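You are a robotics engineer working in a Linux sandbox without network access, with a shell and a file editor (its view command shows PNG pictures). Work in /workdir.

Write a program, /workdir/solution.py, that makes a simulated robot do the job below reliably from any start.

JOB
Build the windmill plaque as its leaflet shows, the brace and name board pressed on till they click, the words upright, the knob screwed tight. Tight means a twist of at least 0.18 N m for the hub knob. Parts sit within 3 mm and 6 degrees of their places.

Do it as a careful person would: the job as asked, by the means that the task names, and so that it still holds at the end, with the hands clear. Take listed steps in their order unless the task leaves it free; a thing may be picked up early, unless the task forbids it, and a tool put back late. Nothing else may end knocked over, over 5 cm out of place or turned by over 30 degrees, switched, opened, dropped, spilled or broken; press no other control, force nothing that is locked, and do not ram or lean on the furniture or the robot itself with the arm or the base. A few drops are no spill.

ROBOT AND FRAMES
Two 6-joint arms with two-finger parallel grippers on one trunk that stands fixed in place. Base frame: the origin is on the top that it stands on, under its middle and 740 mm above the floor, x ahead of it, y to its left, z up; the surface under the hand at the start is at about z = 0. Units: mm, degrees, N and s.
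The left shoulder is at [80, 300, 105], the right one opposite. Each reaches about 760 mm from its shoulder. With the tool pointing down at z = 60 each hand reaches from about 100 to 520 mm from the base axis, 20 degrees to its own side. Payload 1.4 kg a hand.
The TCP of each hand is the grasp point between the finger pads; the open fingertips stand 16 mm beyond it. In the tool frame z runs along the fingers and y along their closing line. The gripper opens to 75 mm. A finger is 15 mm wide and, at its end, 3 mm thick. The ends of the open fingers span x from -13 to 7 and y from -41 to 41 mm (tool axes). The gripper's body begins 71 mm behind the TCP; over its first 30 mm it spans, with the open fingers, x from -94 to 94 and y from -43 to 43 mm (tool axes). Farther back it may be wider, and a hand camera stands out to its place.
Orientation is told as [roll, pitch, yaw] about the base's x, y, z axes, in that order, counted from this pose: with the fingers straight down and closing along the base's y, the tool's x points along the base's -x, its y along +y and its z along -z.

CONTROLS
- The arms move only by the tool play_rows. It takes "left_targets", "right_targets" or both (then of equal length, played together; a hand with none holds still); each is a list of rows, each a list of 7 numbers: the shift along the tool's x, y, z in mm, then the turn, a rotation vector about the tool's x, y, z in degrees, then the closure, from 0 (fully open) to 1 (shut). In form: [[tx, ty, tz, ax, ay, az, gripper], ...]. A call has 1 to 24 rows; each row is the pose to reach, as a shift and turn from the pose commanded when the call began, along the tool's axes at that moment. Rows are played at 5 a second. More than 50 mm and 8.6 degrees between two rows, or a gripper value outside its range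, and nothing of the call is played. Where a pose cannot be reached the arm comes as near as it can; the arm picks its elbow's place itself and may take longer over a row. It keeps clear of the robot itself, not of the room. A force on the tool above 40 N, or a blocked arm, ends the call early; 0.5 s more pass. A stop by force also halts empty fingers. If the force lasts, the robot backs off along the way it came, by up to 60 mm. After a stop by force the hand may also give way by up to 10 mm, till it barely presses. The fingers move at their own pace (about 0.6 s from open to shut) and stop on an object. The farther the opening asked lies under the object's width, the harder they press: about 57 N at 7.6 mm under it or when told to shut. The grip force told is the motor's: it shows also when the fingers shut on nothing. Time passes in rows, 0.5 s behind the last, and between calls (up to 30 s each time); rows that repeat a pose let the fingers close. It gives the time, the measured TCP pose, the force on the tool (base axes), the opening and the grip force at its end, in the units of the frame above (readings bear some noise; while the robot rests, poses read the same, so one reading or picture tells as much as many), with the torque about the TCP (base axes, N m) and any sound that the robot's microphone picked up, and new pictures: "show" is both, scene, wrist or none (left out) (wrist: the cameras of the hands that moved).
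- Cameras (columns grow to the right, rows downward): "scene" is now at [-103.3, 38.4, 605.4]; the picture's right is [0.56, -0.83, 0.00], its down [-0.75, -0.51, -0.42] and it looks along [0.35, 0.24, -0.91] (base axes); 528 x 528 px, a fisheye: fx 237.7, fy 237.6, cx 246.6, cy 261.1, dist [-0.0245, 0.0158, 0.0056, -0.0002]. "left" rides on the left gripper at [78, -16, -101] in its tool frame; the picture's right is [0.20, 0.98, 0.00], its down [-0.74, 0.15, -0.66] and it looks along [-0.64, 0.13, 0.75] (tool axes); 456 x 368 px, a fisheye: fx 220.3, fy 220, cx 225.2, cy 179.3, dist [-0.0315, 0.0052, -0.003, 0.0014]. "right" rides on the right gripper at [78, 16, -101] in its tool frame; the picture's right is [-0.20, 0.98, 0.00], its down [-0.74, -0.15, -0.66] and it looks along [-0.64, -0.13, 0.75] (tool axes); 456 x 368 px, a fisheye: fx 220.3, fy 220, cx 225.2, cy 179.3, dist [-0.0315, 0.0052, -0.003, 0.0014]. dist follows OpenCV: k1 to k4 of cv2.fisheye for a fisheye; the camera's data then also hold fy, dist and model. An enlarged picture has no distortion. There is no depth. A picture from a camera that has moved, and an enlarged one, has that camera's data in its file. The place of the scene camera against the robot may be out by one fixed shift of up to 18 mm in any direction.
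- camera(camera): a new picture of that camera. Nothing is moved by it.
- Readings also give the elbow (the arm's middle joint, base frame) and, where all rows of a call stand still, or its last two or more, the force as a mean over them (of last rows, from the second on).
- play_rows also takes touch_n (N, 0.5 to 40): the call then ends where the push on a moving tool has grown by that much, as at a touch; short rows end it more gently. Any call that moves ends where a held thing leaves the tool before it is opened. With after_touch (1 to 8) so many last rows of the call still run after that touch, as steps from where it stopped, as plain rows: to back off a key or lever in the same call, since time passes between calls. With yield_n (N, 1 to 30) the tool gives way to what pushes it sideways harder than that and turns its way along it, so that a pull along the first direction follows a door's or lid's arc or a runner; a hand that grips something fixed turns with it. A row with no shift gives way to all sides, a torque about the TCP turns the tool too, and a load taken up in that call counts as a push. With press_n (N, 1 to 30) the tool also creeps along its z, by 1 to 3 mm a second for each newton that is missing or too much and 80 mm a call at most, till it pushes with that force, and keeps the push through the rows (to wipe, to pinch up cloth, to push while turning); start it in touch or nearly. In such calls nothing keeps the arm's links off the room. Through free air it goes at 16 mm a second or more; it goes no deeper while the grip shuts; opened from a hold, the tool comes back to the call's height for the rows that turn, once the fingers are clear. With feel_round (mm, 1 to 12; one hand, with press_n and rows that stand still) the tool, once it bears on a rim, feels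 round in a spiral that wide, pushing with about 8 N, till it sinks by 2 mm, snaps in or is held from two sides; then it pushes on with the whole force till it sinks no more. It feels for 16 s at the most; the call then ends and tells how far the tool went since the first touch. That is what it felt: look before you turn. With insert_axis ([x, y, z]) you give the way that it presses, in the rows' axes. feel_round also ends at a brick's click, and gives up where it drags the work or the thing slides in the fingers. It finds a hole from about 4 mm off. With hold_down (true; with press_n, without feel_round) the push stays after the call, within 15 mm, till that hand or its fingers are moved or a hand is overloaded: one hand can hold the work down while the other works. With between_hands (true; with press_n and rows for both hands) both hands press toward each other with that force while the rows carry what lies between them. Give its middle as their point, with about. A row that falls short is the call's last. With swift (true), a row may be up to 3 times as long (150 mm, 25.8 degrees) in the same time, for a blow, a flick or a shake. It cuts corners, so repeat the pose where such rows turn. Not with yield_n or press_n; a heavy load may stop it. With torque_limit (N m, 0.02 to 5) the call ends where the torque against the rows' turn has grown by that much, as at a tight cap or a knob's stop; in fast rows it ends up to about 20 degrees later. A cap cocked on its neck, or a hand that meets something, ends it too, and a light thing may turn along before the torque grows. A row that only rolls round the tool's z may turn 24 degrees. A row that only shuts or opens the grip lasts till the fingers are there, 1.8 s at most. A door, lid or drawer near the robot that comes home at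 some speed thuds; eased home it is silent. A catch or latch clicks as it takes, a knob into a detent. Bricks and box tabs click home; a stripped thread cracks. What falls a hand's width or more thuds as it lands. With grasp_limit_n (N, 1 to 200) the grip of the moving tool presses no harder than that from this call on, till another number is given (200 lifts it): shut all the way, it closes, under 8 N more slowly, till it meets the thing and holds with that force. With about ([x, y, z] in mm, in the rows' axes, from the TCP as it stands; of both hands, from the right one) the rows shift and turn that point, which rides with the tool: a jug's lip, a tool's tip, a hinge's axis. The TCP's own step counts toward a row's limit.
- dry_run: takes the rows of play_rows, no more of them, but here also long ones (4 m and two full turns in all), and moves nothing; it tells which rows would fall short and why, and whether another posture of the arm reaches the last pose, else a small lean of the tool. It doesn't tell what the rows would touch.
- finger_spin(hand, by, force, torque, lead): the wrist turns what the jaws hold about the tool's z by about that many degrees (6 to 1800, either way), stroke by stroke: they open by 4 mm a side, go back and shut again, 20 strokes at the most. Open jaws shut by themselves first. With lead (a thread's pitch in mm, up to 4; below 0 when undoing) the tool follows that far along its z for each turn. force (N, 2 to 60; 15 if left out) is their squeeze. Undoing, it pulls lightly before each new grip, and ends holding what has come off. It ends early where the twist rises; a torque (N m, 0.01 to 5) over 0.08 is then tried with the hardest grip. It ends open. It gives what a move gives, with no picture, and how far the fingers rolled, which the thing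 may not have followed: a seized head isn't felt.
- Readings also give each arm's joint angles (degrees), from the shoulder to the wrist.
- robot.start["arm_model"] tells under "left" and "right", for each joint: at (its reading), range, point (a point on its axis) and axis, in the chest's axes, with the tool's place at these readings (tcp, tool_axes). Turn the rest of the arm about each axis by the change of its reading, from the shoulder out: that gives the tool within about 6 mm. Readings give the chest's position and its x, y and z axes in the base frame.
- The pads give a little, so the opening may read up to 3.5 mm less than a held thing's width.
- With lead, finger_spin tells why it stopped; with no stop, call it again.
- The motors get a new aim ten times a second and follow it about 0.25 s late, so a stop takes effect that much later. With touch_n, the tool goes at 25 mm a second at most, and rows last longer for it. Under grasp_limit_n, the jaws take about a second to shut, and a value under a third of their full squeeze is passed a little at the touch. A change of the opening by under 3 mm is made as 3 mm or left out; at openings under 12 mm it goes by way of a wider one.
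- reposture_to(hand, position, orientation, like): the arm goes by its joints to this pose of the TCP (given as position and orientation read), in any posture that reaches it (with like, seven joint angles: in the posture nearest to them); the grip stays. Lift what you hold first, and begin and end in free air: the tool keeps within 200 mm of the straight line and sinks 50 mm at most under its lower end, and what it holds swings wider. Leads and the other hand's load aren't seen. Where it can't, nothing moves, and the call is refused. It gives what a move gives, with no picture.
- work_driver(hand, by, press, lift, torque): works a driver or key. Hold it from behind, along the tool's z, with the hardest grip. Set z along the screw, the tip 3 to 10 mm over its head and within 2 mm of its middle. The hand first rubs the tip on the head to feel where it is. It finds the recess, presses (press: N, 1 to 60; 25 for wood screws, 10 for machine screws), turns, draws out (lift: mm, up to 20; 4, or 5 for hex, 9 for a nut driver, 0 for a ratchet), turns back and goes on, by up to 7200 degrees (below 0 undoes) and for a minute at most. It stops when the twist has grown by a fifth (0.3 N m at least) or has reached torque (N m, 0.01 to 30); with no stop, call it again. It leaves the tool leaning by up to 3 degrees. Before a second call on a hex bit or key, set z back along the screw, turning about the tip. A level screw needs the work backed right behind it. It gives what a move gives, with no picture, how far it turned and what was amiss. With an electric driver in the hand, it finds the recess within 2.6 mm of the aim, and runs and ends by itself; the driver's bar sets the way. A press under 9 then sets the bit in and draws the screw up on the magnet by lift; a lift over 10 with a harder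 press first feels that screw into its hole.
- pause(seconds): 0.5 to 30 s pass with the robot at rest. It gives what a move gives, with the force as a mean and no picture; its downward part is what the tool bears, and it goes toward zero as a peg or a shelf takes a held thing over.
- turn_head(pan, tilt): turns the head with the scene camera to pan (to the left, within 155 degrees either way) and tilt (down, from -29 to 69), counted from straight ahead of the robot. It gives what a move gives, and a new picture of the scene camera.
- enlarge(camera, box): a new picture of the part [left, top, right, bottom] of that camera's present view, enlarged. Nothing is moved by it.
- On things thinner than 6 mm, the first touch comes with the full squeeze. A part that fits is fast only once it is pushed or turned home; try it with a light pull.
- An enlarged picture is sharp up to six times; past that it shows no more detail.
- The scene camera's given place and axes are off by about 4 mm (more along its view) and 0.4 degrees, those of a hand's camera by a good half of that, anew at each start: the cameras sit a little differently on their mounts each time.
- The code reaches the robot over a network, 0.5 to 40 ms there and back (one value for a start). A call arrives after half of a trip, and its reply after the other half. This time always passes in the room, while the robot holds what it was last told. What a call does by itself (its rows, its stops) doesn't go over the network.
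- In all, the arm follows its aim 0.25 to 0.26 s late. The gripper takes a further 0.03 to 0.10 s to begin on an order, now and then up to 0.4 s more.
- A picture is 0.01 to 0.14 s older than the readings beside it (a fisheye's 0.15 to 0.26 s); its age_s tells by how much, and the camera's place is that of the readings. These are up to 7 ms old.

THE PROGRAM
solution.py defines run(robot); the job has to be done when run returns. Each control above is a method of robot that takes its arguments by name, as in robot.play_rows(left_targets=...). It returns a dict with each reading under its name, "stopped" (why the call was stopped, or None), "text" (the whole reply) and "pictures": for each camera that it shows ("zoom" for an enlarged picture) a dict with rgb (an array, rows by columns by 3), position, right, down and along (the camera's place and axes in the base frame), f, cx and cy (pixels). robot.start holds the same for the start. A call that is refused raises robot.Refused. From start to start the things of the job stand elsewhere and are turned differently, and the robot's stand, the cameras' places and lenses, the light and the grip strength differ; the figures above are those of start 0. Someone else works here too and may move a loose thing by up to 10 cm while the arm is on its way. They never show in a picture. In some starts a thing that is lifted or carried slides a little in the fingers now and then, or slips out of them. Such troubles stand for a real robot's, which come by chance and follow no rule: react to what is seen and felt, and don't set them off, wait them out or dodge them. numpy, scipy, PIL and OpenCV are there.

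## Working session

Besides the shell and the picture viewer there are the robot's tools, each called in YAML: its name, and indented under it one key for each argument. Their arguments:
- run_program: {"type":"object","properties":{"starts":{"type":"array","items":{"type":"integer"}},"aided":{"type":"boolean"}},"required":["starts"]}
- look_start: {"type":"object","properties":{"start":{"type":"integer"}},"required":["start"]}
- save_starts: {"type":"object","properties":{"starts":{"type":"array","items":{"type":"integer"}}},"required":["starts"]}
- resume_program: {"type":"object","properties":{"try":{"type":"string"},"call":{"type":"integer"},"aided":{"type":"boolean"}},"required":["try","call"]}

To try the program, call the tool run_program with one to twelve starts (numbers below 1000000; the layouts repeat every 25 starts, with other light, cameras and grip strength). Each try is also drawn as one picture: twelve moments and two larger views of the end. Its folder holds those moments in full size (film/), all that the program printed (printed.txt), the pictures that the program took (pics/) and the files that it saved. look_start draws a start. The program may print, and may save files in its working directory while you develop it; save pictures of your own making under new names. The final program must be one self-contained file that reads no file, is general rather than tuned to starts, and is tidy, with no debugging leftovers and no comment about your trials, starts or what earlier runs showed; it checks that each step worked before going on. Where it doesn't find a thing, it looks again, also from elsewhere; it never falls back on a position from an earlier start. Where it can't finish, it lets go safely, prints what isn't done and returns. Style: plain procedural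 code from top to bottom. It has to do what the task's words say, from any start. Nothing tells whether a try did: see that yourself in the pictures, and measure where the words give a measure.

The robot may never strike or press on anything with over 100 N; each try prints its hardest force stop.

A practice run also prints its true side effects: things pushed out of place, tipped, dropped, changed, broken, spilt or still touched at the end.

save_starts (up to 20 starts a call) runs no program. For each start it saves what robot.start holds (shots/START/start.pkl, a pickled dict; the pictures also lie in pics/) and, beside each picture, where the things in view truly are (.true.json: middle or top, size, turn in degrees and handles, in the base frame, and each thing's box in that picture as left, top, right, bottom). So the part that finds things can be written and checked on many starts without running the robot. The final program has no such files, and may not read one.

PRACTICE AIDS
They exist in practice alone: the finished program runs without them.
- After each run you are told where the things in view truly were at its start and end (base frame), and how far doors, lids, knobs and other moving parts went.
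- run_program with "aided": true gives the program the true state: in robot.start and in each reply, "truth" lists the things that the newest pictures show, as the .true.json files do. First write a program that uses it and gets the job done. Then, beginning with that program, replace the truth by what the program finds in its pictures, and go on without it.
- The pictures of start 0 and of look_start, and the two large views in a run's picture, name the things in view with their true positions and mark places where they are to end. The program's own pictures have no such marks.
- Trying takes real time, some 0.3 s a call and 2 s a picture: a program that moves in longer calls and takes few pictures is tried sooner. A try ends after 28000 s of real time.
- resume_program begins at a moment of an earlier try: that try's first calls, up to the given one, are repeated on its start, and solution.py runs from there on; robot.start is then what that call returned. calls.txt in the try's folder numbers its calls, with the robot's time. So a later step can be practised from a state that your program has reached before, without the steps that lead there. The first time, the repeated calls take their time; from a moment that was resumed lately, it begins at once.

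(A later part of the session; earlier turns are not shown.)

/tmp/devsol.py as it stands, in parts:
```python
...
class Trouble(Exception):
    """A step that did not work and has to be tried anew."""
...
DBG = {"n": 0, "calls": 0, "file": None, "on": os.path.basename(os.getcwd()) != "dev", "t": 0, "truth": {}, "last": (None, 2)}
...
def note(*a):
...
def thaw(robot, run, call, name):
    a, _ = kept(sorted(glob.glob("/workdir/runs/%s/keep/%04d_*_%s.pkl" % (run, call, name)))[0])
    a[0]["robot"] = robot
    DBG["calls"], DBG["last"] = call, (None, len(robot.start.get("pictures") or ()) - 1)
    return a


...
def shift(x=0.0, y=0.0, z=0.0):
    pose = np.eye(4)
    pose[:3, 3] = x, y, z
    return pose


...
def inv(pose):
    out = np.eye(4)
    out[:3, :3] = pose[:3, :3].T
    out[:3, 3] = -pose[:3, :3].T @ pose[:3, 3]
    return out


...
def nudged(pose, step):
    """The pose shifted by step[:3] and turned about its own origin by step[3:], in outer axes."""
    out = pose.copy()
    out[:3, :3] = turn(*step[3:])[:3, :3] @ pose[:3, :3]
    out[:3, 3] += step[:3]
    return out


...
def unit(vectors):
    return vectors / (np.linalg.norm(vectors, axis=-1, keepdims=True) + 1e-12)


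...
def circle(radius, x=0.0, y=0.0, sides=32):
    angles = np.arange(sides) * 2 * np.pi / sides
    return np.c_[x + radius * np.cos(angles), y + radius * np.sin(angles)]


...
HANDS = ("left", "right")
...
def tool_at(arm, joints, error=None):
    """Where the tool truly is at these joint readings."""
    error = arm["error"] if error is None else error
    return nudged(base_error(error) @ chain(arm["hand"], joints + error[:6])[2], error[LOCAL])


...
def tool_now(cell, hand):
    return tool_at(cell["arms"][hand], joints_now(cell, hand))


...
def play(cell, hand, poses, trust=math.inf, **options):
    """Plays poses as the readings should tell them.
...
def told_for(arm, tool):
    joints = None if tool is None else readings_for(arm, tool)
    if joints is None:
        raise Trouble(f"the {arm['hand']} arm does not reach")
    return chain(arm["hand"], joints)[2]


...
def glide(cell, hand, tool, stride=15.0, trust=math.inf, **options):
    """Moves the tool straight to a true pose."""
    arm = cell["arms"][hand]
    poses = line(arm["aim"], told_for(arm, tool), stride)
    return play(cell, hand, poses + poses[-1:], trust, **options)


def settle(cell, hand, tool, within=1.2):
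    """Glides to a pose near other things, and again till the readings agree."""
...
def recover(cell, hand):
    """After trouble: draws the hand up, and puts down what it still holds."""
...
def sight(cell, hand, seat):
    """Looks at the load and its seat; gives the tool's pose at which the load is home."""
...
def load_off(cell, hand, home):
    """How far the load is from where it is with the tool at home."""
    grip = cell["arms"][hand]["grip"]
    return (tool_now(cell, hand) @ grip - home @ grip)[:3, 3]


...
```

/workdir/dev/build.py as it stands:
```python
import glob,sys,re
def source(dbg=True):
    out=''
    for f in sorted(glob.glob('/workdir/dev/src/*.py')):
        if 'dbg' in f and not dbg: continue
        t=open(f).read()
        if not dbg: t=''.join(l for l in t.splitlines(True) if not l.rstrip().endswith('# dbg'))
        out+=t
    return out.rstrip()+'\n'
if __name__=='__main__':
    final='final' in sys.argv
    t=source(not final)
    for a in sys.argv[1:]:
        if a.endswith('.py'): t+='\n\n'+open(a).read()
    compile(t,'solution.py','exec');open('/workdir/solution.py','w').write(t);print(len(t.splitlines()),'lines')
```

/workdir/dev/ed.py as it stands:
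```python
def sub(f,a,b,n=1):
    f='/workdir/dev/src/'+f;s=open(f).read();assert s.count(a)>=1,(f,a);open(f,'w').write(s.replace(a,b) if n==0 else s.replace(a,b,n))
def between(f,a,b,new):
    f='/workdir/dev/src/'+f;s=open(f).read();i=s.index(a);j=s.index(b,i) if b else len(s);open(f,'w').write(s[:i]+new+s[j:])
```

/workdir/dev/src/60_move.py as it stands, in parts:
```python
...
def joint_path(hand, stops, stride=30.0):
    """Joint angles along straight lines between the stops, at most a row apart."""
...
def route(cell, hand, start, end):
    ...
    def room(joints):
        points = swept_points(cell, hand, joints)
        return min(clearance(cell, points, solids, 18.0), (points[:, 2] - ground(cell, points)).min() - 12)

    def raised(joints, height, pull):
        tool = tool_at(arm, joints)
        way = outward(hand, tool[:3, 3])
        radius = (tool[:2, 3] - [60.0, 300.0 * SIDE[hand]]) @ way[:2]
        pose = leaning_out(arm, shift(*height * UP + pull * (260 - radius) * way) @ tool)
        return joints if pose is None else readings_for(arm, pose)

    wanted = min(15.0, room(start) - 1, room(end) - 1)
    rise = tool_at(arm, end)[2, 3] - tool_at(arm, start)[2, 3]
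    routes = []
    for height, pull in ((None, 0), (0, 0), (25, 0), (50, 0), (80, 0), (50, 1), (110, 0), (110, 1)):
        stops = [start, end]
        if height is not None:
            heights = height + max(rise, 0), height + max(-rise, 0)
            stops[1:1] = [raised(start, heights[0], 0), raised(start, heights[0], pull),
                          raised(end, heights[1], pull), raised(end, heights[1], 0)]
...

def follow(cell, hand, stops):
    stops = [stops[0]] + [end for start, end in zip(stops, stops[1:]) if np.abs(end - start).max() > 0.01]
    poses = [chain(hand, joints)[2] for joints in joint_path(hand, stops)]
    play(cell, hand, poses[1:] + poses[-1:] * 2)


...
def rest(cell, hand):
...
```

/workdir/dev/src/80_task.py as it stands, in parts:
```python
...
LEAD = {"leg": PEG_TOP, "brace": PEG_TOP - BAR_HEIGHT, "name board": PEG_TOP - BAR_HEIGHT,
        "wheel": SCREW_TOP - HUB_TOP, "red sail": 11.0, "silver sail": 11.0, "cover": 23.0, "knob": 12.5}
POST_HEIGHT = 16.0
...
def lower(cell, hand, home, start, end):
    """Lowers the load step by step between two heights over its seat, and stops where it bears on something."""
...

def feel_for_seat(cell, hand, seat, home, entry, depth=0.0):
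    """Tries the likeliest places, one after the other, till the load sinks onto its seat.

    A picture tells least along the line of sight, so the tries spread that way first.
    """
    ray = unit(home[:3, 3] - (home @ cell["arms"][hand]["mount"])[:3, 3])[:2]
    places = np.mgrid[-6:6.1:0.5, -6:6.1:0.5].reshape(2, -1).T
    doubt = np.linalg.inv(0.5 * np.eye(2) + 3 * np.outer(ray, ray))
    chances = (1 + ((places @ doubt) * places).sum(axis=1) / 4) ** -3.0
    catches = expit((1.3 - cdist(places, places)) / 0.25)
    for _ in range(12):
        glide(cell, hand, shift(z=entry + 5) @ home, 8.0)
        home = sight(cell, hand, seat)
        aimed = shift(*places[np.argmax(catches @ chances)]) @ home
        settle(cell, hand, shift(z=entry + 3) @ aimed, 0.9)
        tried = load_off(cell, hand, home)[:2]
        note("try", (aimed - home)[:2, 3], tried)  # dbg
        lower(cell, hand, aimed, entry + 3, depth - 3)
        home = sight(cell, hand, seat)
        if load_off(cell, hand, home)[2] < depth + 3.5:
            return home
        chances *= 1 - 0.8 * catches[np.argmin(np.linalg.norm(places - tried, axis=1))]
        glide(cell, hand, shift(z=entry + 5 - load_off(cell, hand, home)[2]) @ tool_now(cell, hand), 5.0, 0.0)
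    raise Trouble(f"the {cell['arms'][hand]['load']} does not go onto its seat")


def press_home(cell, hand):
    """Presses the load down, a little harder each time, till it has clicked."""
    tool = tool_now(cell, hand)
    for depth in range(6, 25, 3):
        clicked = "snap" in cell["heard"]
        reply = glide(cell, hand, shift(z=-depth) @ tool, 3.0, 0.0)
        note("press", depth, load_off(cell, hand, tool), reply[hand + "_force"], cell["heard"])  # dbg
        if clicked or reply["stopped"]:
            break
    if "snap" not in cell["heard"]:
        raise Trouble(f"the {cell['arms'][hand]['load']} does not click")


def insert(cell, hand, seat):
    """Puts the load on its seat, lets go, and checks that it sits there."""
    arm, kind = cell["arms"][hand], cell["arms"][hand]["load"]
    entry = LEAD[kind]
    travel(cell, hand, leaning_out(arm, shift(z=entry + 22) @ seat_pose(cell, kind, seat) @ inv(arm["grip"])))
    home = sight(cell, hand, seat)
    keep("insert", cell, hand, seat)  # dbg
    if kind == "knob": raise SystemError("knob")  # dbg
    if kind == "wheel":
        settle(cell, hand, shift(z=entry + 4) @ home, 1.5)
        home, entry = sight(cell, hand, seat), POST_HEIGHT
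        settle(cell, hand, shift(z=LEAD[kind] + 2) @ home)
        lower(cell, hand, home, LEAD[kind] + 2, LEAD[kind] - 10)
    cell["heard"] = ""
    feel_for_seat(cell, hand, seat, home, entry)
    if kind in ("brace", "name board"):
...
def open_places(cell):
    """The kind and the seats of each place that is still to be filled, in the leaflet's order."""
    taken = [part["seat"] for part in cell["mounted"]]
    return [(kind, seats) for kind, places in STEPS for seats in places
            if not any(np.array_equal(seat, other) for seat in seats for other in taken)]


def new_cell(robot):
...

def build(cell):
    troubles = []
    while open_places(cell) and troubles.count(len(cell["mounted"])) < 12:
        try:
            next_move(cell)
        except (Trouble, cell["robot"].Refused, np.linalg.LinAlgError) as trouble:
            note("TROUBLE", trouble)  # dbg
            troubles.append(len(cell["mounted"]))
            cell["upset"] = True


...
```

View /workdir/pics/m.png

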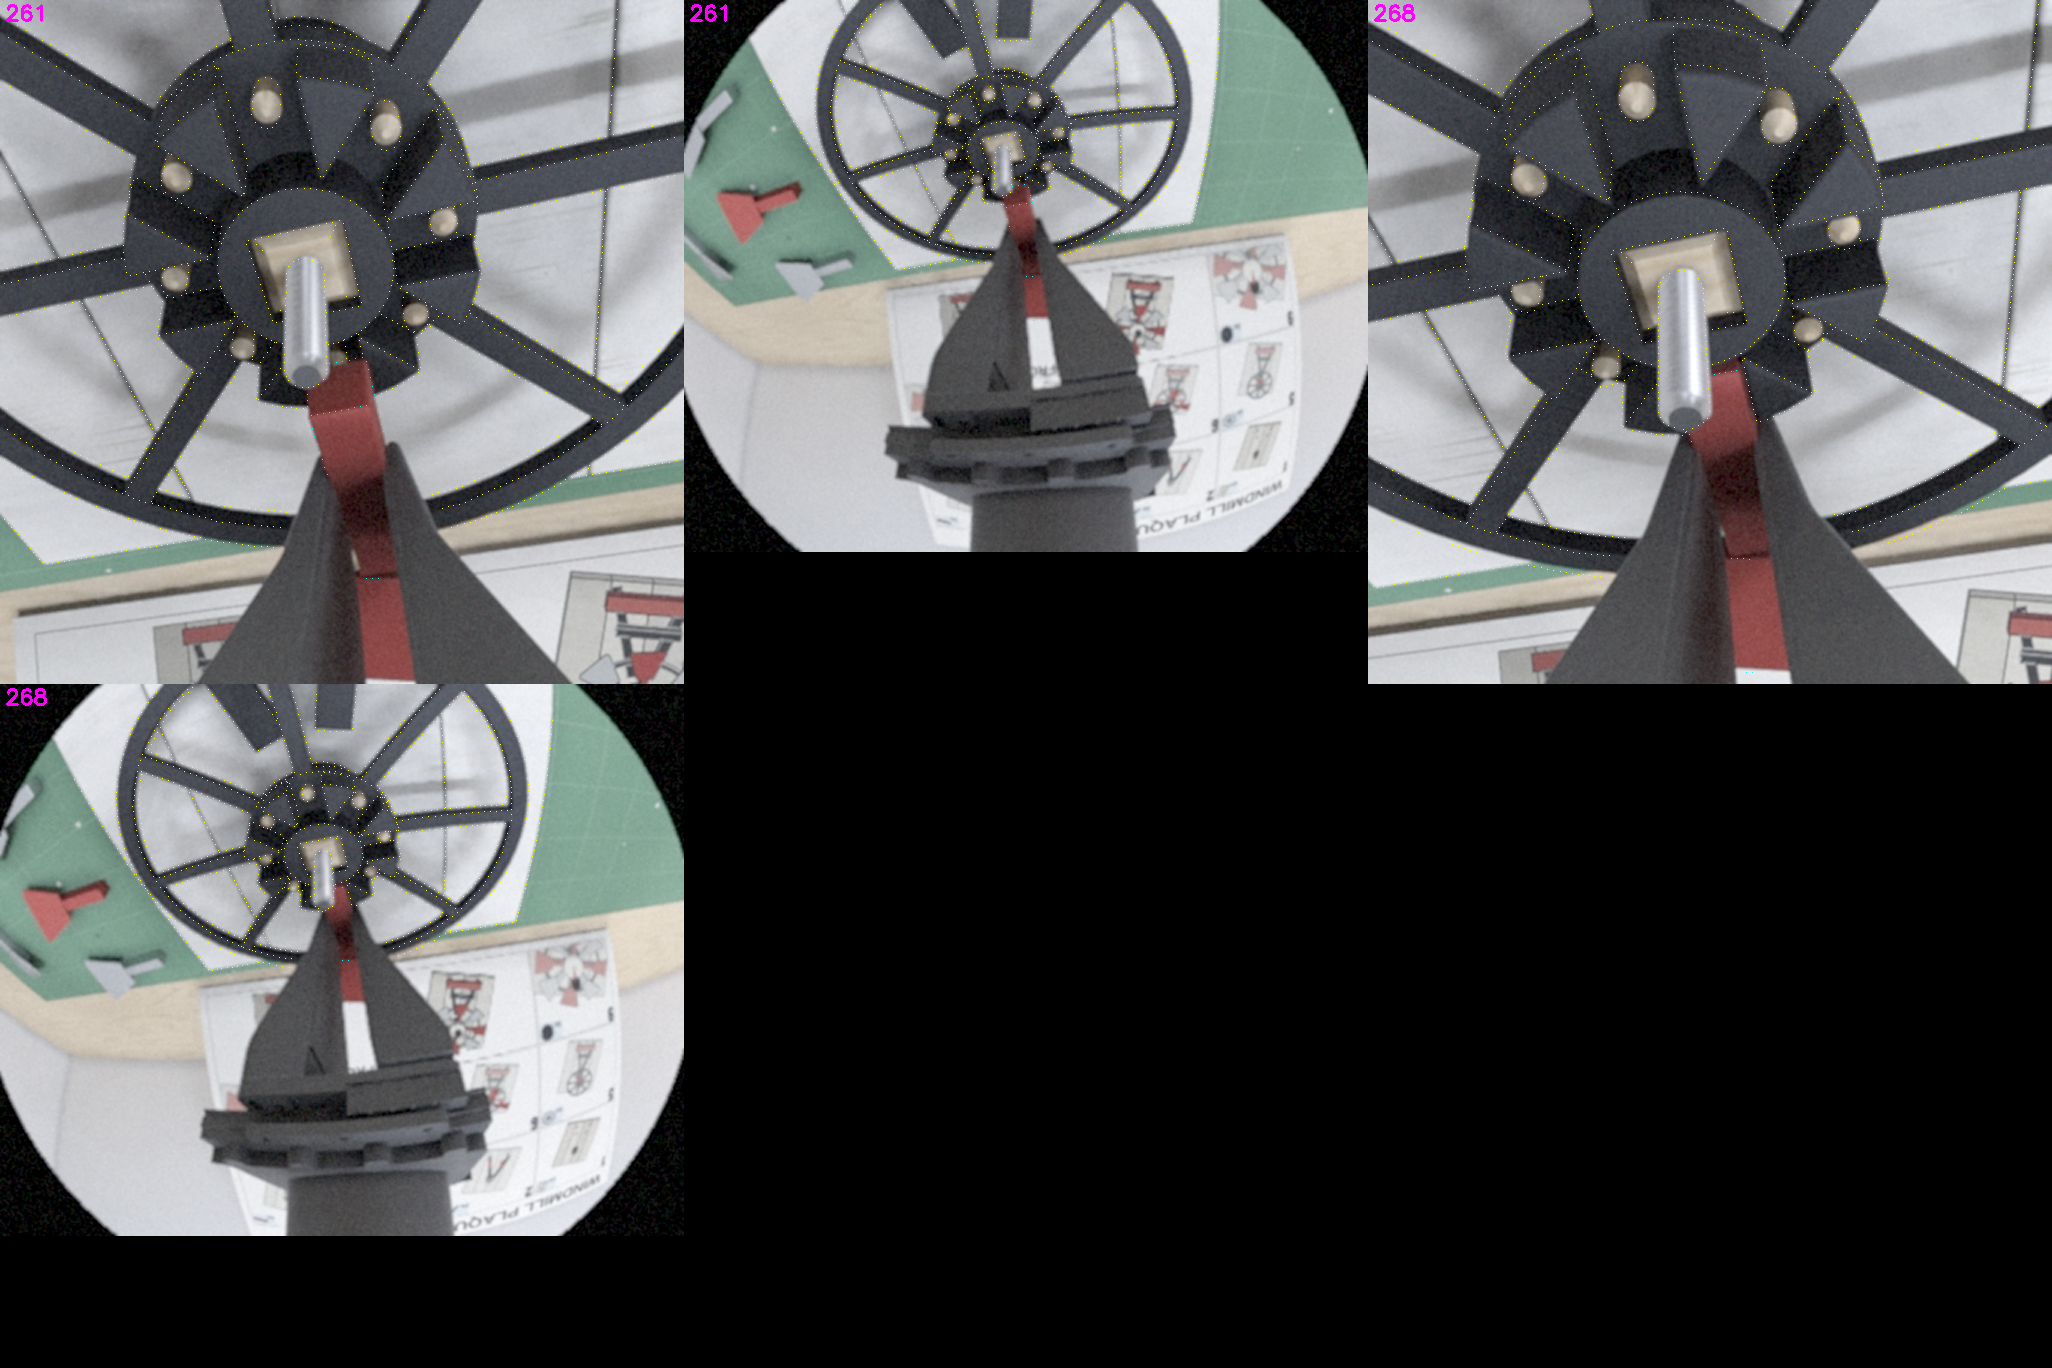

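```bash
. /workdir/dev/rc; cat > x/scan2.py <<'E'
def pattern(name):
    out = []
    n = 40
    for i in range(n):
        z = 8.0 - 4.0 * i / (n - 1)
        if name[0] == "R":
            amp = float(name[1]); a = math.radians(i * 67.5 / 4); r = amp * math.sin(i * math.pi / 2.5)
        else:
            amp = float(name[1]); a = i * math.pi / 3; r = amp * (1 - 0.75 * (i % 20) / 19)
        yaw = (1.0 if name.endswith("y") else 0.0) * math.sin(i * 0.9)
        out.append((r * math.cos(a), r * math.sin(a), z, yaw))
    return out + [(0, 0, 3.5, 0), (0, 0, 3, 0), (0, 0, 3, 0), (0, 0, 3, 0)]


def run(robot):
    cell, hand, seat = thaw(robot, "016_start2", 101, "insert")
    arm = cell["arms"][hand]
    home = sight(cell, hand, seat)
    offs = [(0, 0)] + [(r * math.cos(a + k), r * math.sin(a + k)) for r, k in ((0.9, 0), (1.6, 0.8), (2.3, 0)) for a in np.arange(4) * np.pi / 2]
    for name in ("R3y", "S3y", "R4", "R2y"):
        for dx, dy in offs:
            glide(cell, hand, shift(z=13) @ home, 5.0)
            home = sight(cell, hand, seat)
            h = shift(dx - 0.3, dy + 0.9) @ home
            settle(cell, hand, shift(z=10.5) @ h, 0.9)
            up = load_off(cell, hand, home)
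            poses = [told_for(arm, nudged(h, np.array([x, y, z, 0, 0, yaw]))) for x, y, z, yaw in pattern(name)]
            play(cell, hand, poses[:20], 0.0)
            mid = load_off(cell, hand, home)
            reply = play(cell, hand, poses[20:], 0.0)
            end = load_off(cell, hand, home)
            note("scan", name, np.array([dx, dy]), up[:2], mid, end, "IN" if end[2] < 4.6 else "--", reply[hand + "_force"], cell["heard"], cell["plaque"]["pose"][:2, 3])
            glide(cell, hand, shift(z=12) @ h, 5.0, 0.0)
E
cd ..; python3 dev/build.py dev/x/scan2.py
```

```text
2103 lines
```

resume_program:
  try: "016_start2"
  call: 101

```text
start 2: the program ran to its end; ended at 858 s after 459 calls; force stops 0; side effects: windmill brace is still touched; picture: runs/018_start2/film.png
truly, at the start (base frame, mm): pallet plaque middle [340.0, -119.0, 52.0], turned -89.0 degrees; tower leg middle [428.0, 82.0, 15.0], turned 0.0 degrees; tower leg middle [428.0, 36.0, 15.0], turned 2.0 degrees; slotted wheel middle [465.0, 263.0, 17.0], turned -105.0 degrees; red windmill sail middle [206.0, -328.0, 19.0], turned 159.0 degrees; silver windmill sail middle [481.0, -318.0, 19.0], turned -84.0 degrees; red windmill sail middle [193.0, -448.0, 19.0], turned 86.0 degrees; silver windmill sail middle [309.0, -320.0, 19.0], turned -88.0 degrees; red windmill sail middle [320.0, -521.0, 19.0], turned 73.0 degrees; silver windmill sail middle [412.0, -430.0, 19.0], turned 82.0 degrees; red windmill sail middle [395.0, -319.0, 19.0], turned -94.0 degrees; silver windmill sail middle [517.0, -469.0, 19.0], turned 42.0 degrees; white hub cover middle [217.0, 284.0, 15.0], turned -45.0 degrees; tower brace middle [303.0, 75.0, 15.0], turned -85.0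 degrees; red name board middle [204.0, 203.0, 15.0], turned -9.0 degrees; hub knob middle [220.0, 144.0, 24.0], turned 10.0 degrees
truly, at the end (base frame, mm): pallet plaque middle [340.0, -120.0, 52.0], turned -89.0 degrees; tower leg middle [271.0, -89.0, 31.0], turned -15.0 degrees; tower leg middle [273.0, -152.0, 31.0], turned 16.0 degrees; slotted wheel middle [465.0, 263.0, 17.0], turned -105.0 degrees; red windmill sail middle [206.0, -328.0, 19.0], turned 159.0 degrees; silver windmill sail middle [481.0, -318.0, 19.0], turned -84.0 degrees; silver windmill sail middle [309.0, -320.0, 19.0], turned -88.0 degrees; silver windmill sail middle [412.0, -430.0, 19.0], turned 82.0 degrees; red windmill sail middle [395.0, -319.0, 19.0], turned -94.0 degrees; white hub cover middle [217.0, 284.0, 15.0], turned -45.0 degrees; tower brace middle [261.0, -122.0, 54.0], turned -90.0 degrees; red name board middle [204.0, 203.0, 15.0], turned -9.0 degrees; hub knob middle [220.0, 144.0, 24.0], turned 10.0 degrees; green project board middle [350.0, -119.0, 5.0], turned -89.0 degrees; tea towel middle [258.0, 493.0, 17.0], its own corners [[384.0, 495.0, 2.0], [289.0, 503.0, 1.0], [135.0, 425.0, 1.0], [207.0, 534.0, 15.0]], 19% lying open; windmill plaque leaflet middle [651.0, -126.0, 133.0], turned -90.0 degrees
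```

```bash
. /workdir/dev/rc; ./lg 018_start2 0 1000 'scan'
```

```text
[110] scan R3y [0 0] [-0.47 1.25] [-1.69 1.6 6.39] [-0.63 0.11 1.9 ] IN [0.7, 2.8, 0.0] [348.42 -122.71]
[118] scan R3y [0.9 0. ] [0.57 1.12] [1.65 1.92 7.24] [1.38 0.26 6.85] -- [0.1, 1.5, 8.8] [348.33 -122.81]
[127] scan R3y [0. 0.9] [-0.41 1.2 ] [-1.83 2.44 6.65] [-1.2 1.12 3.52] IN [0.9, 1.3, 0.4] [348.35 -122.21]
[136] scan R3y [-0.9 0. ] [-0.57 0.67] [-2.17 2.72 6.06] [-1.28 0.99 3.82] IN [0.3, -0.9, -0.4] [348.51 -122.71]
[145] scan R3y [-0. -0.9] [-0.56 0.08] [-1.29 1.45 5.66] [-0.34 0.35 3.81] IN [-0.3, 0.5, 0.9] [348.34 -122.61]
[154] scan R3y [1.11 1.15] [0.35 2.27] [0.39 2.66 6.92] [0.87 0.76 6.51] -- [1.5, 2.4, 9.9] [348.46 -122.5 ]
[162] scan R3y [-1.15 1.11] [-1.42 1.41] [-2.58 3.16 6.65] [-0.89 1.01 3.68] IN [1.7, 2.2, 0.8] [348.42 -122.37]
[170] scan R3y [-1.11 -1.15] [-1.17 -0.54] [-2.58 1.58 6.57] [-1.02 0.58 3.5 ] IN [2.3, 2.7, 0.0] [348.36 -122.51]
[179] scan R3y [1.15 -1.11] [0.27 -0.03] [-1.29 1.25 5.88] [-0.51 0.01 2.9 ] IN [0.1, 0.2, -0.4] [348.34 -122.48]
[188] scan R3y [2.3 0. ] [1.44 0.75] [1.19 2.62 6.9 ] [1.61 1.21 6.35] -- [2.4, 4.1, 11.4] [348.33 -122.11]
[197] scan R3y [0. 2.3] [-0.47 2.63] [-0.8 4.75 6.94] [0. 3.2 6.28] -- [-1.6, -1.2, 10.0] [348.52 -122.49]
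[205] scan R3y [-2.3 0. ] [-3.07 0.4 ] [-2.38 2.82 5.8 ] [-1.1 0.98 2.79] IN [1.2, 1.6, -0.6] [348.51 -122.78]
[213] scan R3y [-0. -2.3] [-0.01 -1.03] [-1.51 1.3 5.68] [-0.55 0.22 2.67] IN [0.7, 1.1, 1.1] [348.29 -122.55]
[221] scan S3y [0 0] [-0.4 0.93] [-0.35 1. 6.34] [-0.7 0.7 3.33] IN [-0.8, -1.9, -0.1] [348.33 -122.29]
[229] scan S3y [0.9 0. ] [0.25 0.61] [0.39 0.81 6.52] [-0.36 1.12 3.72] IN [-1.6, -1.0, -1.4] [348.42 -122.29]
[238] scan S3y [0. 0.9] [-0.64 1.2 ] [1.03 2.26 6.66] [-0.9 1.61 3.64] IN [-0.1, -1.3, 0.8] [348.42 -122.58]
[246] scan S3y [-0.9 0. ] [-0.81 0.57] [-1.04 1.66 5.52] [-1.04 1.42 2.76] IN [0.4, 0.2, 0.5] [348.5 -122.79]
[255] scan S3y [-0. -0.9] [0.14 0.12] [-0.2 1.11 7.21] [-0.42 0.7 3.19] IN [0.5, 1.3, -1.9] [348.44 -122.8 ]
[263] scan S3y [1.11 1.15] [0.82 1.63] [1.28 2.02 6.67] [-0.3 1.03 4. ] IN [-1.6, -0.7, 0.7] [348.44 -122.71]
[271] scan S3y [-1.15 1.11] [-1.69 1.95] [-1.26 2.67 7. ] [-1.67 1.31 3.3 ] IN [0.8, 1.4, -0.1] [348.49 -122.76]
[282] scan S3y [-1.11 -1.15] [-1.8 -0.49] [-0.61 1.06 5.52] [-1.09 1.07 1.64] IN [1.0, 2.0, 0.3] [348.34 -122.85]
[290] scan S3y [1.15 -1.11] [0.46 0.04] [1.78 -0.07 6.87] [0.24 -0.74 6.18] -- [-1.4, -0.7, 11.4] [348.34 -122.74]
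[298] scan S3y [2.3 0. ] [1.75 0.54] [1.85 2.03 7. ] [0.18 0.34 3.91] IN [-2.1, -1.5, 0.1] [348.23 -121.85]
[306] scan S3y [0. 2.3] [0.03 3.61] [-0.05 2.6 6.88] [0.09 2.61 6.4 ] -- [2.0, 2.4, 12.7] [348.34 -122.22]
[317] scan S3y [-2.3 0. ] [-1.42 0.35] [-1.84 1.83 6.4 ] [-1.24 1.38 3.68] IN [-0.2, 0.1, 1.2] [348.58 -122.77]
[325] scan S3y [-0. -2.3] [-0.51 -0.76] [-1.55 -1.75 6.98] [-1.93 -2.51 6.32] -- [-2.0, -2.5, 7.7] [348.39 -122.68]
[334] scan R4 [0 0] [-0.25 0.57] [-0.95 2.45 6.45] [0.08 0.31 1.88] IN [0.3, 1.4, 1.5] [348.16 -121.92]
[342] scan R4 [0.9 0. ] [-0.2 0.7] [0.23 2.73 7.17] [2.05 1.1 6.78] -- [1.5, 1.4, 11.0] [348.51 -122.67]
[350] scan R4 [0. 0.9] [-0.19 1.57] [-2.58 3.83 6.81] [-0.2 0.91 3.6 ] IN [1.4, 1.8, 0.8] [348.46 -122.35]
[358] scan R4 [-0.9 0. ] [-0.89 0.28] [-2.29 2.19 6.07] [-0.69 0.09 3.34] IN [0.5, 1.9, 0.9] [348.43 -122.59]
[366] scan R4 [-0. -0.9] [-0.31 0.05] [-2.67 2.09 6.97] [-0.21 0.31 3.12] IN [1.2, 2.9, -0.2] [348.33 -122.52]
[376] scan R4 [1.11 1.15] [0.26 2.69] [-1.18 2.95 6.98] [-0.39 0.38 3.99] IN [0.9, 2.0, 0.2] [348.47 -122.56]
[387] scan R4 [-1.15 1.11] [-1.6 1.81] [-2.43 5.1 7.49] [-0.59 3.88 6.6 ] -- [1.7, 2.1, 11.4] [348.38 -122.8 ]
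[397] scan R4 [-1.11 -1.15] [-1.38 -0.33] [-1.92 1.27 5.73] [-0.53 -0.32 2.6 ] IN [1.0, 1.1, -0.3] [348.35 -122.71]
[405] scan R4 [1.15 -1.11] [1.3 -0.11] [0.74 0.51 7.29] [2.27 -0.64 6.83] -- [0.8, 2.9, 9.2] [348.37 -122.79]
[414] scan R4 [2.3 0. ] [1.91 0.52] [-0.88 2.5 6.23] [0.3 0.2 2.49] IN [0.4, 2.1, 0.7] [348.29 -122.22]
[422] scan R4 [0. 2.3] [-0.61 3.23] [-2.35 5.32 7.04] [-0.95 3.92 6.55] -- [0.4, 2.6, 10.5] [348.46 -122.29]
[430] scan R4 [-2.3 0. ] [-2.51 0.13] [-3.52 3.04 6.53] [-0.73 0.65 4.04] IN [0.2, 1.9, 1.6] [348.63 -122.85]
[438] scan R4 [-0. -2.3] [-0.32 -2.12] [-3.45 0.17 7.09] [0.8 -1.98 6.71] -- [1.1, 0.9, 8.2] [348.41 -122.78]
[449] scan R2y [0 0] [-0.81 0.11] [-0.82 1.43 5.23] [-0.81 1.13 3.54] IN [-0.5, 1.1, 0.2] [348.25 -122.15]
[460] scan R2y [0.9 0. ] [1.18 1.55] [-0.03 1.93 7.41] [1.03 1.17 6.58] -- [1.6, 1.8, 11.6] [348.4 -122.56]
[469] scan R2y [0. 0.9] [-0.2 1.17] [-1.9 1.91 6.41] [-0.09 0.32 3.91] IN [-0.5, 1.2, 0.3] [348.36 -122.41]
[477] scan R2y [-0.9 0. ] [-1.63 1.08] [-1.55 1.84 5.44] [-0.93 0.78 3. ] IN [1.0, 0.7, 1.1] [348.41 -122.83]
[485] scan R2y [-0. -0.9] [-0.35 -0.28] [-2.57 1.14 6.99] [-0.84 0.27 3.63] IN [1.3, 1.8, 0.1] [348.48 -122.51]
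[494] scan R2y [1.11 1.15] [0.46 1.98] [1.1 3.11 6.79] [0.39 2.04 6.44] -- [2.1, 2.2, 9.0] [348.49 -122.84]
[503] scan R2y [-1.15 1.11] [-1.56 2.36] [-1.51 2.46 6.4 ] [-0.85 1.36 2.61] IN [1.1, 1.6, 0.1] [348.25 -122.32]
[511] scan R2y [-1.11 -1.15] [-1.45 -0.65] [-2.07 0.04 7.14] [-1.01 0.06 5.68] -- [-0.8, 2.6, 5.4] [348.37 -122.69]
[520] scan R2y [1.15 -1.11] [0.63 -0.13] [-0.9 0.07 6.48] [0.35 -1.25 6.26] -- [-1.4, -0.9, 9.4] [348.38 -122.45]
[529] scan R2y [2.3 0. ] [1.73 0.49] [1.13 1.33 7.13] [2.66 -0.07 6.46] -- [0.4, 1.6, 10.4] [348.17 -122.02]
[539] scan R2y [0. 2.3] [-0.73 3.46] [-1.57 4.09 6.63] [-1.48 2.64 6.27] -- [-3.0, -0.2, 7.8] [348.38 -122.46]
[549] scan R2y [-2.3 0. ] [-3.02 0.86] [-2.34 1.81 5.88] [-1.3 1.69 3.89] IN [-0.7, 0.3, 0.5] [348.53 -122.91]
[559] scan R2y [-0. -2.3] [-0.52 -1.89] [-1.38 0.3 6.06] [-0.87 0.24 1.95] IN [-0.4, 0.0, 1.0] [348.36 -122.72]
```

```bash
. /workdir/dev/rc; cat > /tmp/e.py <<'E'
import sys; sys.path.insert(0,'/workdir/dev')
from ed import *
between('60_move.py','    wanted = min(15.0','def follow','''    wanted = np.clip(min(room(start), room(end)) - 1, 6.0, 15.0)
    rise = tool_at(arm, end)[2, 3] - tool_at(arm, start)[2, 3]
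    routes = []
    for height, pull in ((None, 0), (0, 0), (25, 0), (50, 0), (80, 0), (50, 1), (110, 0), (110, 1)):
        across = [start, end]
        if height is not None:
            heights = height + max(rise, 0), height + max(-rise, 0)
            across = [raised(start, heights[0], 0), raised(start, heights[0], pull),
                      raised(end, heights[1], pull), raised(end, heights[1], 0)]
        routes.append((min(room(joints) for joints in joint_path(hand, across, 18.0)), [start, *across, end]))
        if routes[-1][0] >= wanted:
            break
    least, stops = max(routes, key=lambda entry: entry[0])
    note("route", hand, len(routes), least, wanted)  # dbg
    if least < 2:
        raise Trouble(f"the {hand} arm has no free way")
    return stops


''')
between('80_task.py','def feel_for_seat','def press_home','''def stir_in(cell, hand, home, entry):
    """Sinks the load onto the tops of its pegs in spirals, so that it slides on; tells whether it has."""
    arm = cell["arms"][hand]
    for top in (entry, entry - 2):
        poses = []
        for i, (x, y) in enumerate(np.resize(circle(1.0, sides=6), (20, 2))):
            radius = 3.0 - 0.12 * i
            poses.append(nudged(home, np.array([radius * x, radius * y, top - 0.1 * i, 0, 0, math.sin(0.9 * i)])))
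        if play(cell, hand, [told_for(arm, pose) for pose in poses], 0.0)["stopped"]:
            return False
    glide(cell, hand, shift(z=entry - 5) @ home, 0.5, 0.0)
    note("stirred", load_off(cell, hand, home), cell["reading"][hand + "_force"])  # dbg
    return load_off(cell, hand, home)[2] < entry - 2.8


def feel_for_seat(cell, hand, seat, home, entry, depth=0.0):
    """Tries the likeliest places, one after the other, till the load sinks onto its seat.

    A picture tells least along the line of sight, so the tries spread that way first.
    """
    ray = unit(home[:3, 3] - (home @ cell["arms"][hand]["mount"])[:3, 3])[:2]
    places = np.mgrid[-6:6.1:0.5, -6:6.1:0.5].reshape(2, -1).T
    doubt = np.linalg.inv(0.7 * np.eye(2) + 3 * np.outer(ray, ray))
    chances = (1 + ((places @ doubt) * places).sum(axis=1) / 4) ** -3.0
    catches = expit((1.6 - cdist(places, places)) / 0.3)
    for _ in range(12):
        glide(cell, hand, shift(z=entry + 5) @ home, 8.0)
        home = sight(cell, hand, seat)
        aimed = shift(*places[np.argmax(catches @ chances)]) @ home
        settle(cell, hand, shift(z=entry + 3) @ aimed, 0.9)
        tried = load_off(cell, hand, home)[:2]
        note("try", (aimed - home)[:2, 3], tried)  # dbg
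        if stir_in(cell, hand, aimed, entry):
            lower(cell, hand, aimed, entry - 5, depth - 3)
            home = sight(cell, hand, seat)
            if load_off(cell, hand, home)[2] < depth + 3.5:
                return home
        chances *= 1 - 0.8 * catches[np.argmin(np.linalg.norm(places - tried, axis=1))]
        glide(cell, hand, shift(z=entry + 5 - load_off(cell, hand, home)[2]) @ tool_now(cell, hand), 5.0, 0.0)
    raise Trouble(f"the {cell['arms'][hand]['load']} does not go onto its seat")


''')
sub('80_task.py','"red sail": 11.0, "silver sail": 11.0','"red sail": 10.0, "silver sail": 10.0')
between('80_task.py','def build(cell)',None,'''def tried(cell, step, *arguments):
    """Whether a step went through; if not, the hands have to clear up next."""
    try:
        step(cell, *arguments)
    except (Trouble, cell["robot"].Refused, np.linalg.LinAlgError) as trouble:
        note("TROUBLE", trouble)  # dbg
        cell["upset"], cell["trouble"] = True, trouble
        return False
    return True


def clear_hand(cell, hand):
    recover(cell, hand)
    rest(cell, hand)


def run(robot):
    cell = new_cell(robot)
    troubles = []
    while open_places(cell) and troubles.count(len(cell["mounted"])) < 12:
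        if not tried(cell, next_move):
            troubles.append(len(cell["mounted"]))
        if DBG.get("stop"): return  # dbg
    if open_places(cell):
        print(f"Not mounted: {', '.join(kind for kind, _ in open_places(cell))} ({cell['trouble']}).")
    for hand in HANDS:
        if not any(tried(cell, clear_hand, hand) for _ in range(3)):
            print(f"The {hand} hand is not drawn back ({cell['trouble']}).")
''')
sub('80_task.py','''raise SystemError("knob")  # dbg''','''DBG["stop"] = True; raise Trouble("knob")  # dbg''')
sub('80_task.py','''        tried = load_off(cell, hand, home)[:2]
        note("try", (aimed - home)[:2, 3], tried)  # dbg''','''        place = load_off(cell, hand, home)[:2]
        note("try", (aimed - home)[:2, 3], place)  # dbg''')
sub('80_task.py','places - tried,','places - place,')
E
python3 /tmp/e.py; cd ..; python3 dev/build.py
```

```text
2094 lines
```

run_program:
  starts: [1,2,5,7]

```text
start 1: the program crashed; ended at 52 s after 22 calls; force stops 0; side effects: none; picture: runs/019_start1/film.png
truly, at the start (base frame, mm): pallet plaque middle [340.0, -20.0, 52.0], turned -90.0 degrees; tower leg middle [430.0, 181.0, 15.0], turned -1.0 degrees; tower leg middle [430.0, 135.0, 15.0], turned 1.0 degrees; slotted wheel middle [477.0, 385.0, 17.0], turned 150.0 degrees; red windmill sail middle [201.0, -196.0, 19.0], turned 1.0 degrees; silver windmill sail middle [479.0, -220.0, 19.0], turned -85.0 degrees; red windmill sail middle [221.0, -350.0, 19.0], turned -87.0 degrees; silver windmill sail middle [307.0, -220.0, 19.0], turned -89.0 degrees; red windmill sail middle [307.0, -350.0, 19.0], turned -91.0 degrees; silver windmill sail middle [258.0, -444.0, 19.0], turned 179.0 degrees;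 red windmill sail middle [393.0, -220.0, 19.0], turned -95.0 degrees; silver windmill sail middle [409.0, -366.0, 19.0], turned 3.0 degrees; white hub cover middle [216.0, 358.0, 15.0], turned -103.0 degrees; tower brace middle [305.0, 175.0, 15.0], turned -86.0 degrees; red name board middle [290.0, 320.0, 15.0], turned -93.0 degrees; hub knob middle [167.0, 156.0, 20.0], turned -110.0 degrees
truly, at the end (base frame, mm): pallet plaque middle [340.0, -20.0, 52.0], turned -90.0 degrees; tower leg middle [413.0, 245.0, 15.0], turned -7.0 degrees; tower leg middle [430.0, 135.0, 15.0], turned 1.0 degrees; slotted wheel middle [477.0, 385.0, 17.0], turned 150.0 degrees; red windmill sail middle [201.0, -196.0, 19.0], turned 1.0 degrees; silver windmill sail middle [479.0, -220.0, 19.0], turned -85.0 degrees; red windmill sail middle [221.0, -350.0, 19.0], turned -87.0 degrees; silver windmill sail middle [307.0, -220.0, 19.0], turned -89.0 degrees; red windmill sail middle [307.0, -350.0, 19.0], turned -91.0 degrees; silver windmill sail middle [258.0, -444.0, 19.0], turned 179.0 degrees; red windmill sail middle [393.0, -220.0, 19.0], turned -95.0 degrees; silver windmill sail middle [409.0, -366.0, 19.0], turned 3.0 degrees; white hub cover middle [216.0, 358.0, 15.0], turned -103.0 degrees; tower brace middle [305.0, 175.0, 15.0], turned -86.0 degrees; red name board middle [290.0, 320.0, 15.0], turned -93.0 degrees; hub knob middle [167.0, 156.0, 20.0], turned -110.0 degrees
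Traceback (most recent call last):
  File "solution.py", line 2087, in run
    if not tried(cell, next_move):
           ~~~~~^^^^^^^^^^^^^^^^^
  File "solution.py", line 2070, in tried
    step(cell, *arguments)
    ~~~~^^^^^^^^^^^^^^^^^^
  File "solution.py", line 2064, in next_move
    advance(cell, places[0][0], [seat for kind, seats in places if kind == places[0][0] for seat in seats])
    ~~~~~~~^^^^^^^^^^^^^^^^^^^^^^^^^^^^^^^^^^^^^^^^^^^^^^^^^^^^^^^^^^^^^^^^^^^^^^^^^^^^^^^^^^^^^^^^^^^^^^^^
  File "solution.py", line 2010, in advance
    keep("advance", cell)  # dbg
    ~~~~^^^^^^^^^^^^^^^^^
  File "solution.py", line 75, in keep
    open("keep/%04d_%04d_%s.pkl" % (DBG["calls"], DBG["n"], name), "wb").write(gzip.compress(pickle.dumps((packed(args), DBG["truth"])), 1))
                                                                                             ~~~~~~~~~~~~^^^^^^^^^^^^^^^^^^^^^^^^^^^^^^
_pickle.PicklingError: Can't pickle <class '<run_path>.Trouble'>: import of module '<run_path>' failed

start 2: the program crashed; ended at 522 s after 401 calls; force stops 0; side effects: none; picture: runs/019_start2/film.png
truly, at the start (base frame, mm): pallet plaque middle [340.0, -119.0, 52.0], turned -89.0 degrees; tower leg middle [428.0, 82.0, 15.0], turned 0.0 degrees; tower leg middle [428.0, 36.0, 15.0], turned 2.0 degrees; slotted wheel middle [465.0, 263.0, 17.0], turned -105.0 degrees; red windmill sail middle [206.0, -328.0, 19.0], turned 159.0 degrees; silver windmill sail middle [481.0, -318.0, 19.0], turned -84.0 degrees; red windmill sail middle [193.0, -448.0, 19.0], turned 86.0 degrees; silver windmill sail middle [309.0, -320.0, 19.0], turned -88.0 degrees; red windmill sail middle [320.0, -521.0, 19.0], turned 73.0 degrees; silver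 windmill sail middle [412.0, -430.0, 19.0], turned 82.0 degrees; red windmill sail middle [395.0, -319.0, 19.0], turned -94.0 degrees; silver windmill sail middle [517.0, -469.0, 19.0], turned 42.0 degrees; white hub cover middle [217.0, 284.0, 15.0], turned -45.0 degrees; tower brace middle [303.0, 75.0, 15.0], turned -85.0 degrees; red name board middle [204.0, 203.0, 15.0], turned -9.0 degrees; hub knob middle [220.0, 144.0, 24.0], turned 10.0 degrees
truly, at the end (base frame, mm): pallet plaque middle [340.0, -120.0, 52.0], turned -89.0 degrees; tower leg middle [271.0, -89.0, 31.0], turned -15.0 degrees; tower leg middle [273.0, -152.0, 31.0], turned 15.0 degrees; slotted wheel middle [380.0, -119.0, 63.0], turned -177.0 degrees; red windmill sail middle [321.0, -122.0, 70.0], turned -178.0 degrees; silver windmill sail middle [403.0, -299.0, 19.0], turned -149.0 degrees; red windmill sail middle [382.0, -179.0, 70.0], turned -88.0 degrees; silver windmill sail middle [309.0, -320.0, 19.0], turned -88.0 degrees; red windmill sail middle [377.0, -59.0, 70.0], turned 92.0 degrees; silver windmill sail middle [412.0, -430.0, 19.0], turned 82.0 degrees; red windmill sail middle [439.0, -116.0, 69.0], turned 2.0 degrees; silver windmill sail middle [517.0, -469.0, 19.0], turned 42.0 degrees; white hub cover middle [217.0, 284.0, 15.0], turned -45.0 degrees; tower brace middle [262.0, -120.0, 43.0], turned -89.0 degrees; red name board middle [214.0, -121.0, 43.0], turned -90.0 degrees; hub knob middle [220.0, 144.0, 24.0], turned 10.0 degrees
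Traceback (most recent call last):
  File "solution.py", line 2087, in run
    if not tried(cell, next_move):
           ~~~~~^^^^^^^^^^^^^^^^^
  File "solution.py", line 2070, in tried
    step(cell, *arguments)
    ~~~~^^^^^^^^^^^^^^^^^^
  File "solution.py", line 2064, in next_move
    advance(cell, places[0][0], [seat for kind, seats in places if kind == places[0][0] for seat in seats])
    ~~~~~~~^^^^^^^^^^^^^^^^^^^^^^^^^^^^^^^^^^^^^^^^^^^^^^^^^^^^^^^^^^^^^^^^^^^^^^^^^^^^^^^^^^^^^^^^^^^^^^^^
  File "solution.py", line 2010, in advance
    keep("advance", cell)  # dbg
    ~~~~^^^^^^^^^^^^^^^^^
  File "solution.py", line 75, in keep
    open("keep/%04d_%04d_%s.pkl" % (DBG["calls"], DBG["n"], name), "wb").write(gzip.compress(pickle.dumps((packed(args), DBG["truth"])), 1))
                                                                                             ~~~~~~~~~~~~^^^^^^^^^^^^^^^^^^^^^^^^^^^^^^
_pickle.PicklingError: Can't pickle <class '<run_path>.Trouble'>: import of module '<run_path>' failed

start 5: the program crashed; ended at 361 s after 266 calls; force stops 0; side effects: none; picture: runs/019_start5/film.png
truly, at the start (base frame, mm): pallet plaque middle [340.0, -120.0, 52.0], turned -90.0 degrees; tower leg middle [430.0, 81.0, 15.0], turned -1.0 degrees; tower leg middle [430.0, 35.0, 15.0], turned 1.0 degrees; slotted wheel middle [421.0, 287.0, 17.0], turned -102.0 degrees; red windmill sail middle [184.0, -332.0, 19.0], turned -94.0 degrees; silver windmill sail middle [479.0, -320.0, 19.0], turned -85.0 degrees; red windmill sail middle [169.0, -468.0, 16.0], turned -123.0 degrees; silver windmill sail middle [307.0, -320.0, 19.0], turned -89.0 degrees; red windmill sail middle [287.0, -465.0, 19.0], turned -143.0 degrees;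 silver windmill sail middle [393.0, -450.0, 19.0], turned -93.0 degrees; red windmill sail middle [393.0, -320.0, 19.0], turned -95.0 degrees; silver windmill sail middle [512.0, -544.0, 19.0], turned -105.0 degrees; white hub cover middle [199.0, 96.0, 15.0], turned -138.0 degrees; tower brace middle [305.0, 75.0, 15.0], turned -86.0 degrees; red name board middle [290.0, 220.0, 15.0], turned -93.0 degrees; hub knob middle [218.0, 211.0, 24.0], turned -86.0 degrees
truly, at the end (base frame, mm): pallet plaque middle [340.0, -120.0, 52.0], turned -90.0 degrees; tower leg middle [272.0, -88.0, 31.0], turned -15.0 degrees; tower leg middle [272.0, -151.0, 31.0], turned 15.0 degrees; slotted wheel middle [380.0, -120.0, 63.0], turned -179.0 degrees; red windmill sail middle [184.0, -332.0, 19.0], turned -94.0 degrees; silver windmill sail middle [479.0, -320.0, 19.0], turned -85.0 degrees; red windmill sail middle [169.0, -468.0, 16.0], turned -123.0 degrees; silver windmill sail middle [307.0, -320.0, 19.0], turned -89.0 degrees; red windmill sail middle [287.0, -465.0, 19.0], turned -143.0 degrees; silver windmill sail middle [393.0, -450.0, 19.0], turned -93.0 degrees; red windmill sail middle [439.0, -120.0, 69.0], turned -1.0 degrees; silver windmill sail middle [512.0, -544.0, 19.0], turned -105.0 degrees; white hub cover middle [199.0, 96.0, 15.0], turned -138.0 degrees; tower brace middle [262.0, -120.0, 43.0], turned -90.0 degrees; red name board middle [214.0, -120.0, 43.0], turned -90.0 degrees; hub knob middle [218.0, 211.0, 24.0], turned -86.0 degrees
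Traceback (most recent call last):
  File "solution.py", line 2087, in run
    if not tried(cell, next_move):
           ~~~~~^^^^^^^^^^^^^^^^^
  File "solution.py", line 2070, in tried
    step(cell, *arguments)
    ~~~~^^^^^^^^^^^^^^^^^^
  File "solution.py", line 2064, in next_move
    advance(cell, places[0][0], [seat for kind, seats in places if kind == places[0][0] for seat in seats])
    ~~~~~~~^^^^^^^^^^^^^^^^^^^^^^^^^^^^^^^^^^^^^^^^^^^^^^^^^^^^^^^^^^^^^^^^^^^^^^^^^^^^^^^^^^^^^^^^^^^^^^^^
  File "solution.py", line 2010, in advance
    keep("advance", cell)  # dbg
    ~~~~^^^^^^^^^^^^^^^^^
  File "solution.py", line 75, in keep
    open("keep/%04d_%04d_%s.pkl" % (DBG["calls"], DBG["n"], name), "wb").write(gzip.compress(pickle.dumps((packed(args), DBG["truth"])), 1))
                                                                                             ~~~~~~~~~~~~^^^^^^^^^^^^^^^^^^^^^^^^^^^^^^
_pickle.PicklingError: Can't pickle <class '<run_path>.Trouble'>: import of module '<run_path>' failed

start 7: the program crashed; ended at 383 s after 280 calls; force stops 0; side effects: none; picture: runs/019_start7/film.png
truly, at the start (base frame, mm): pallet plaque middle [340.0, -20.0, 52.0], turned -90.0 degrees; tower leg middle [430.0, 181.0, 15.0], turned -1.0 degrees; tower leg middle [430.0, 135.0, 15.0], turned 1.0 degrees; slotted wheel middle [509.0, 337.0, 17.0], turned 97.0 degrees; red windmill sail middle [162.0, -197.0, 16.0], turned -37.0 degrees; silver windmill sail middle [479.0, -220.0, 19.0], turned -85.0 degrees; red windmill sail middle [182.0, -346.0, 19.0], turned -93.0 degrees; silver windmill sail middle [307.0, -220.0, 19.0], turned -89.0 degrees; red windmill sail middle [307.0, -350.0, 19.0], turned -91.0 degrees; silver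 windmill sail middle [393.0, -350.0, 19.0], turned -93.0 degrees; red windmill sail middle [393.0, -220.0, 19.0], turned -95.0 degrees; silver windmill sail middle [513.0, -372.0, 19.0], turned 65.0 degrees; white hub cover middle [60.0, 114.0, 6.0], turned 3.0 degrees; tower brace middle [305.0, 175.0, 15.0], turned -86.0 degrees; red name board middle [245.0, 353.0, 15.0], turned 173.0 degrees; hub knob middle [133.0, 127.0, 15.0], turned 55.0 degrees
truly, at the end (base frame, mm): pallet plaque middle [340.0, -20.0, 52.0], turned -90.0 degrees; tower leg middle [273.0, 12.0, 31.0], turned -15.0 degrees; tower leg middle [273.0, -51.0, 31.0], turned 15.0 degrees; slotted wheel middle [380.0, -20.0, 63.0], turned 90.0 degrees; red windmill sail middle [162.0, -197.0, 16.0], turned -37.0 degrees; silver windmill sail middle [479.0, -220.0, 19.0], turned -85.0 degrees; red windmill sail middle [182.0, -346.0, 19.0], turned -93.0 degrees; silver windmill sail middle [307.0, -220.0, 19.0], turned -89.0 degrees; red windmill sail middle [307.0, -350.0, 19.0], turned -91.0 degrees; silver windmill sail middle [393.0, -350.0, 19.0], turned -93.0 degrees; red windmill sail middle [393.0, -220.0, 19.0], turned -95.0 degrees; silver windmill sail middle [513.0, -372.0, 19.0], turned 65.0 degrees; white hub cover middle [60.0, 114.0, 6.0], turned 3.0 degrees; tower brace middle [262.0, -20.0, 43.0], turned -90.0 degrees; red name board middle [214.0, -20.0, 43.0], turned -90.0 degrees; hub knob middle [133.0, 127.0, 15.0], turned 55.0 degrees
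Traceback (most recent call last):
  File "solution.py", line 2087, in run
    if not tried(cell, next_move):
           ~~~~~^^^^^^^^^^^^^^^^^
  File "solution.py", line 2070, in tried
    step(cell, *arguments)
    ~~~~^^^^^^^^^^^^^^^^^^
  File "solution.py", line 2064, in next_move
    advance(cell, places[0][0], [seat for kind, seats in places if kind == places[0][0] for seat in seats])
    ~~~~~~~^^^^^^^^^^^^^^^^^^^^^^^^^^^^^^^^^^^^^^^^^^^^^^^^^^^^^^^^^^^^^^^^^^^^^^^^^^^^^^^^^^^^^^^^^^^^^^^^
  File "solution.py", line 2010, in advance
    keep("advance", cell)  # dbg
    ~~~~^^^^^^^^^^^^^^^^^
  File "solution.py", line 75, in keep
    open("keep/%04d_%04d_%s.pkl" % (DBG["calls"], DBG["n"], name), "wb").write(gzip.compress(pickle.dumps((packed(args), DBG["truth"])), 1))
                                                                                             ~~~~~~~~~~~~^^^^^^^^^^^^^^^^^^^^^^^^^^^^^^
_pickle.PicklingError: Can't pickle <class '<run_path>.Trouble'>: import of module '<run_path>' failed
```

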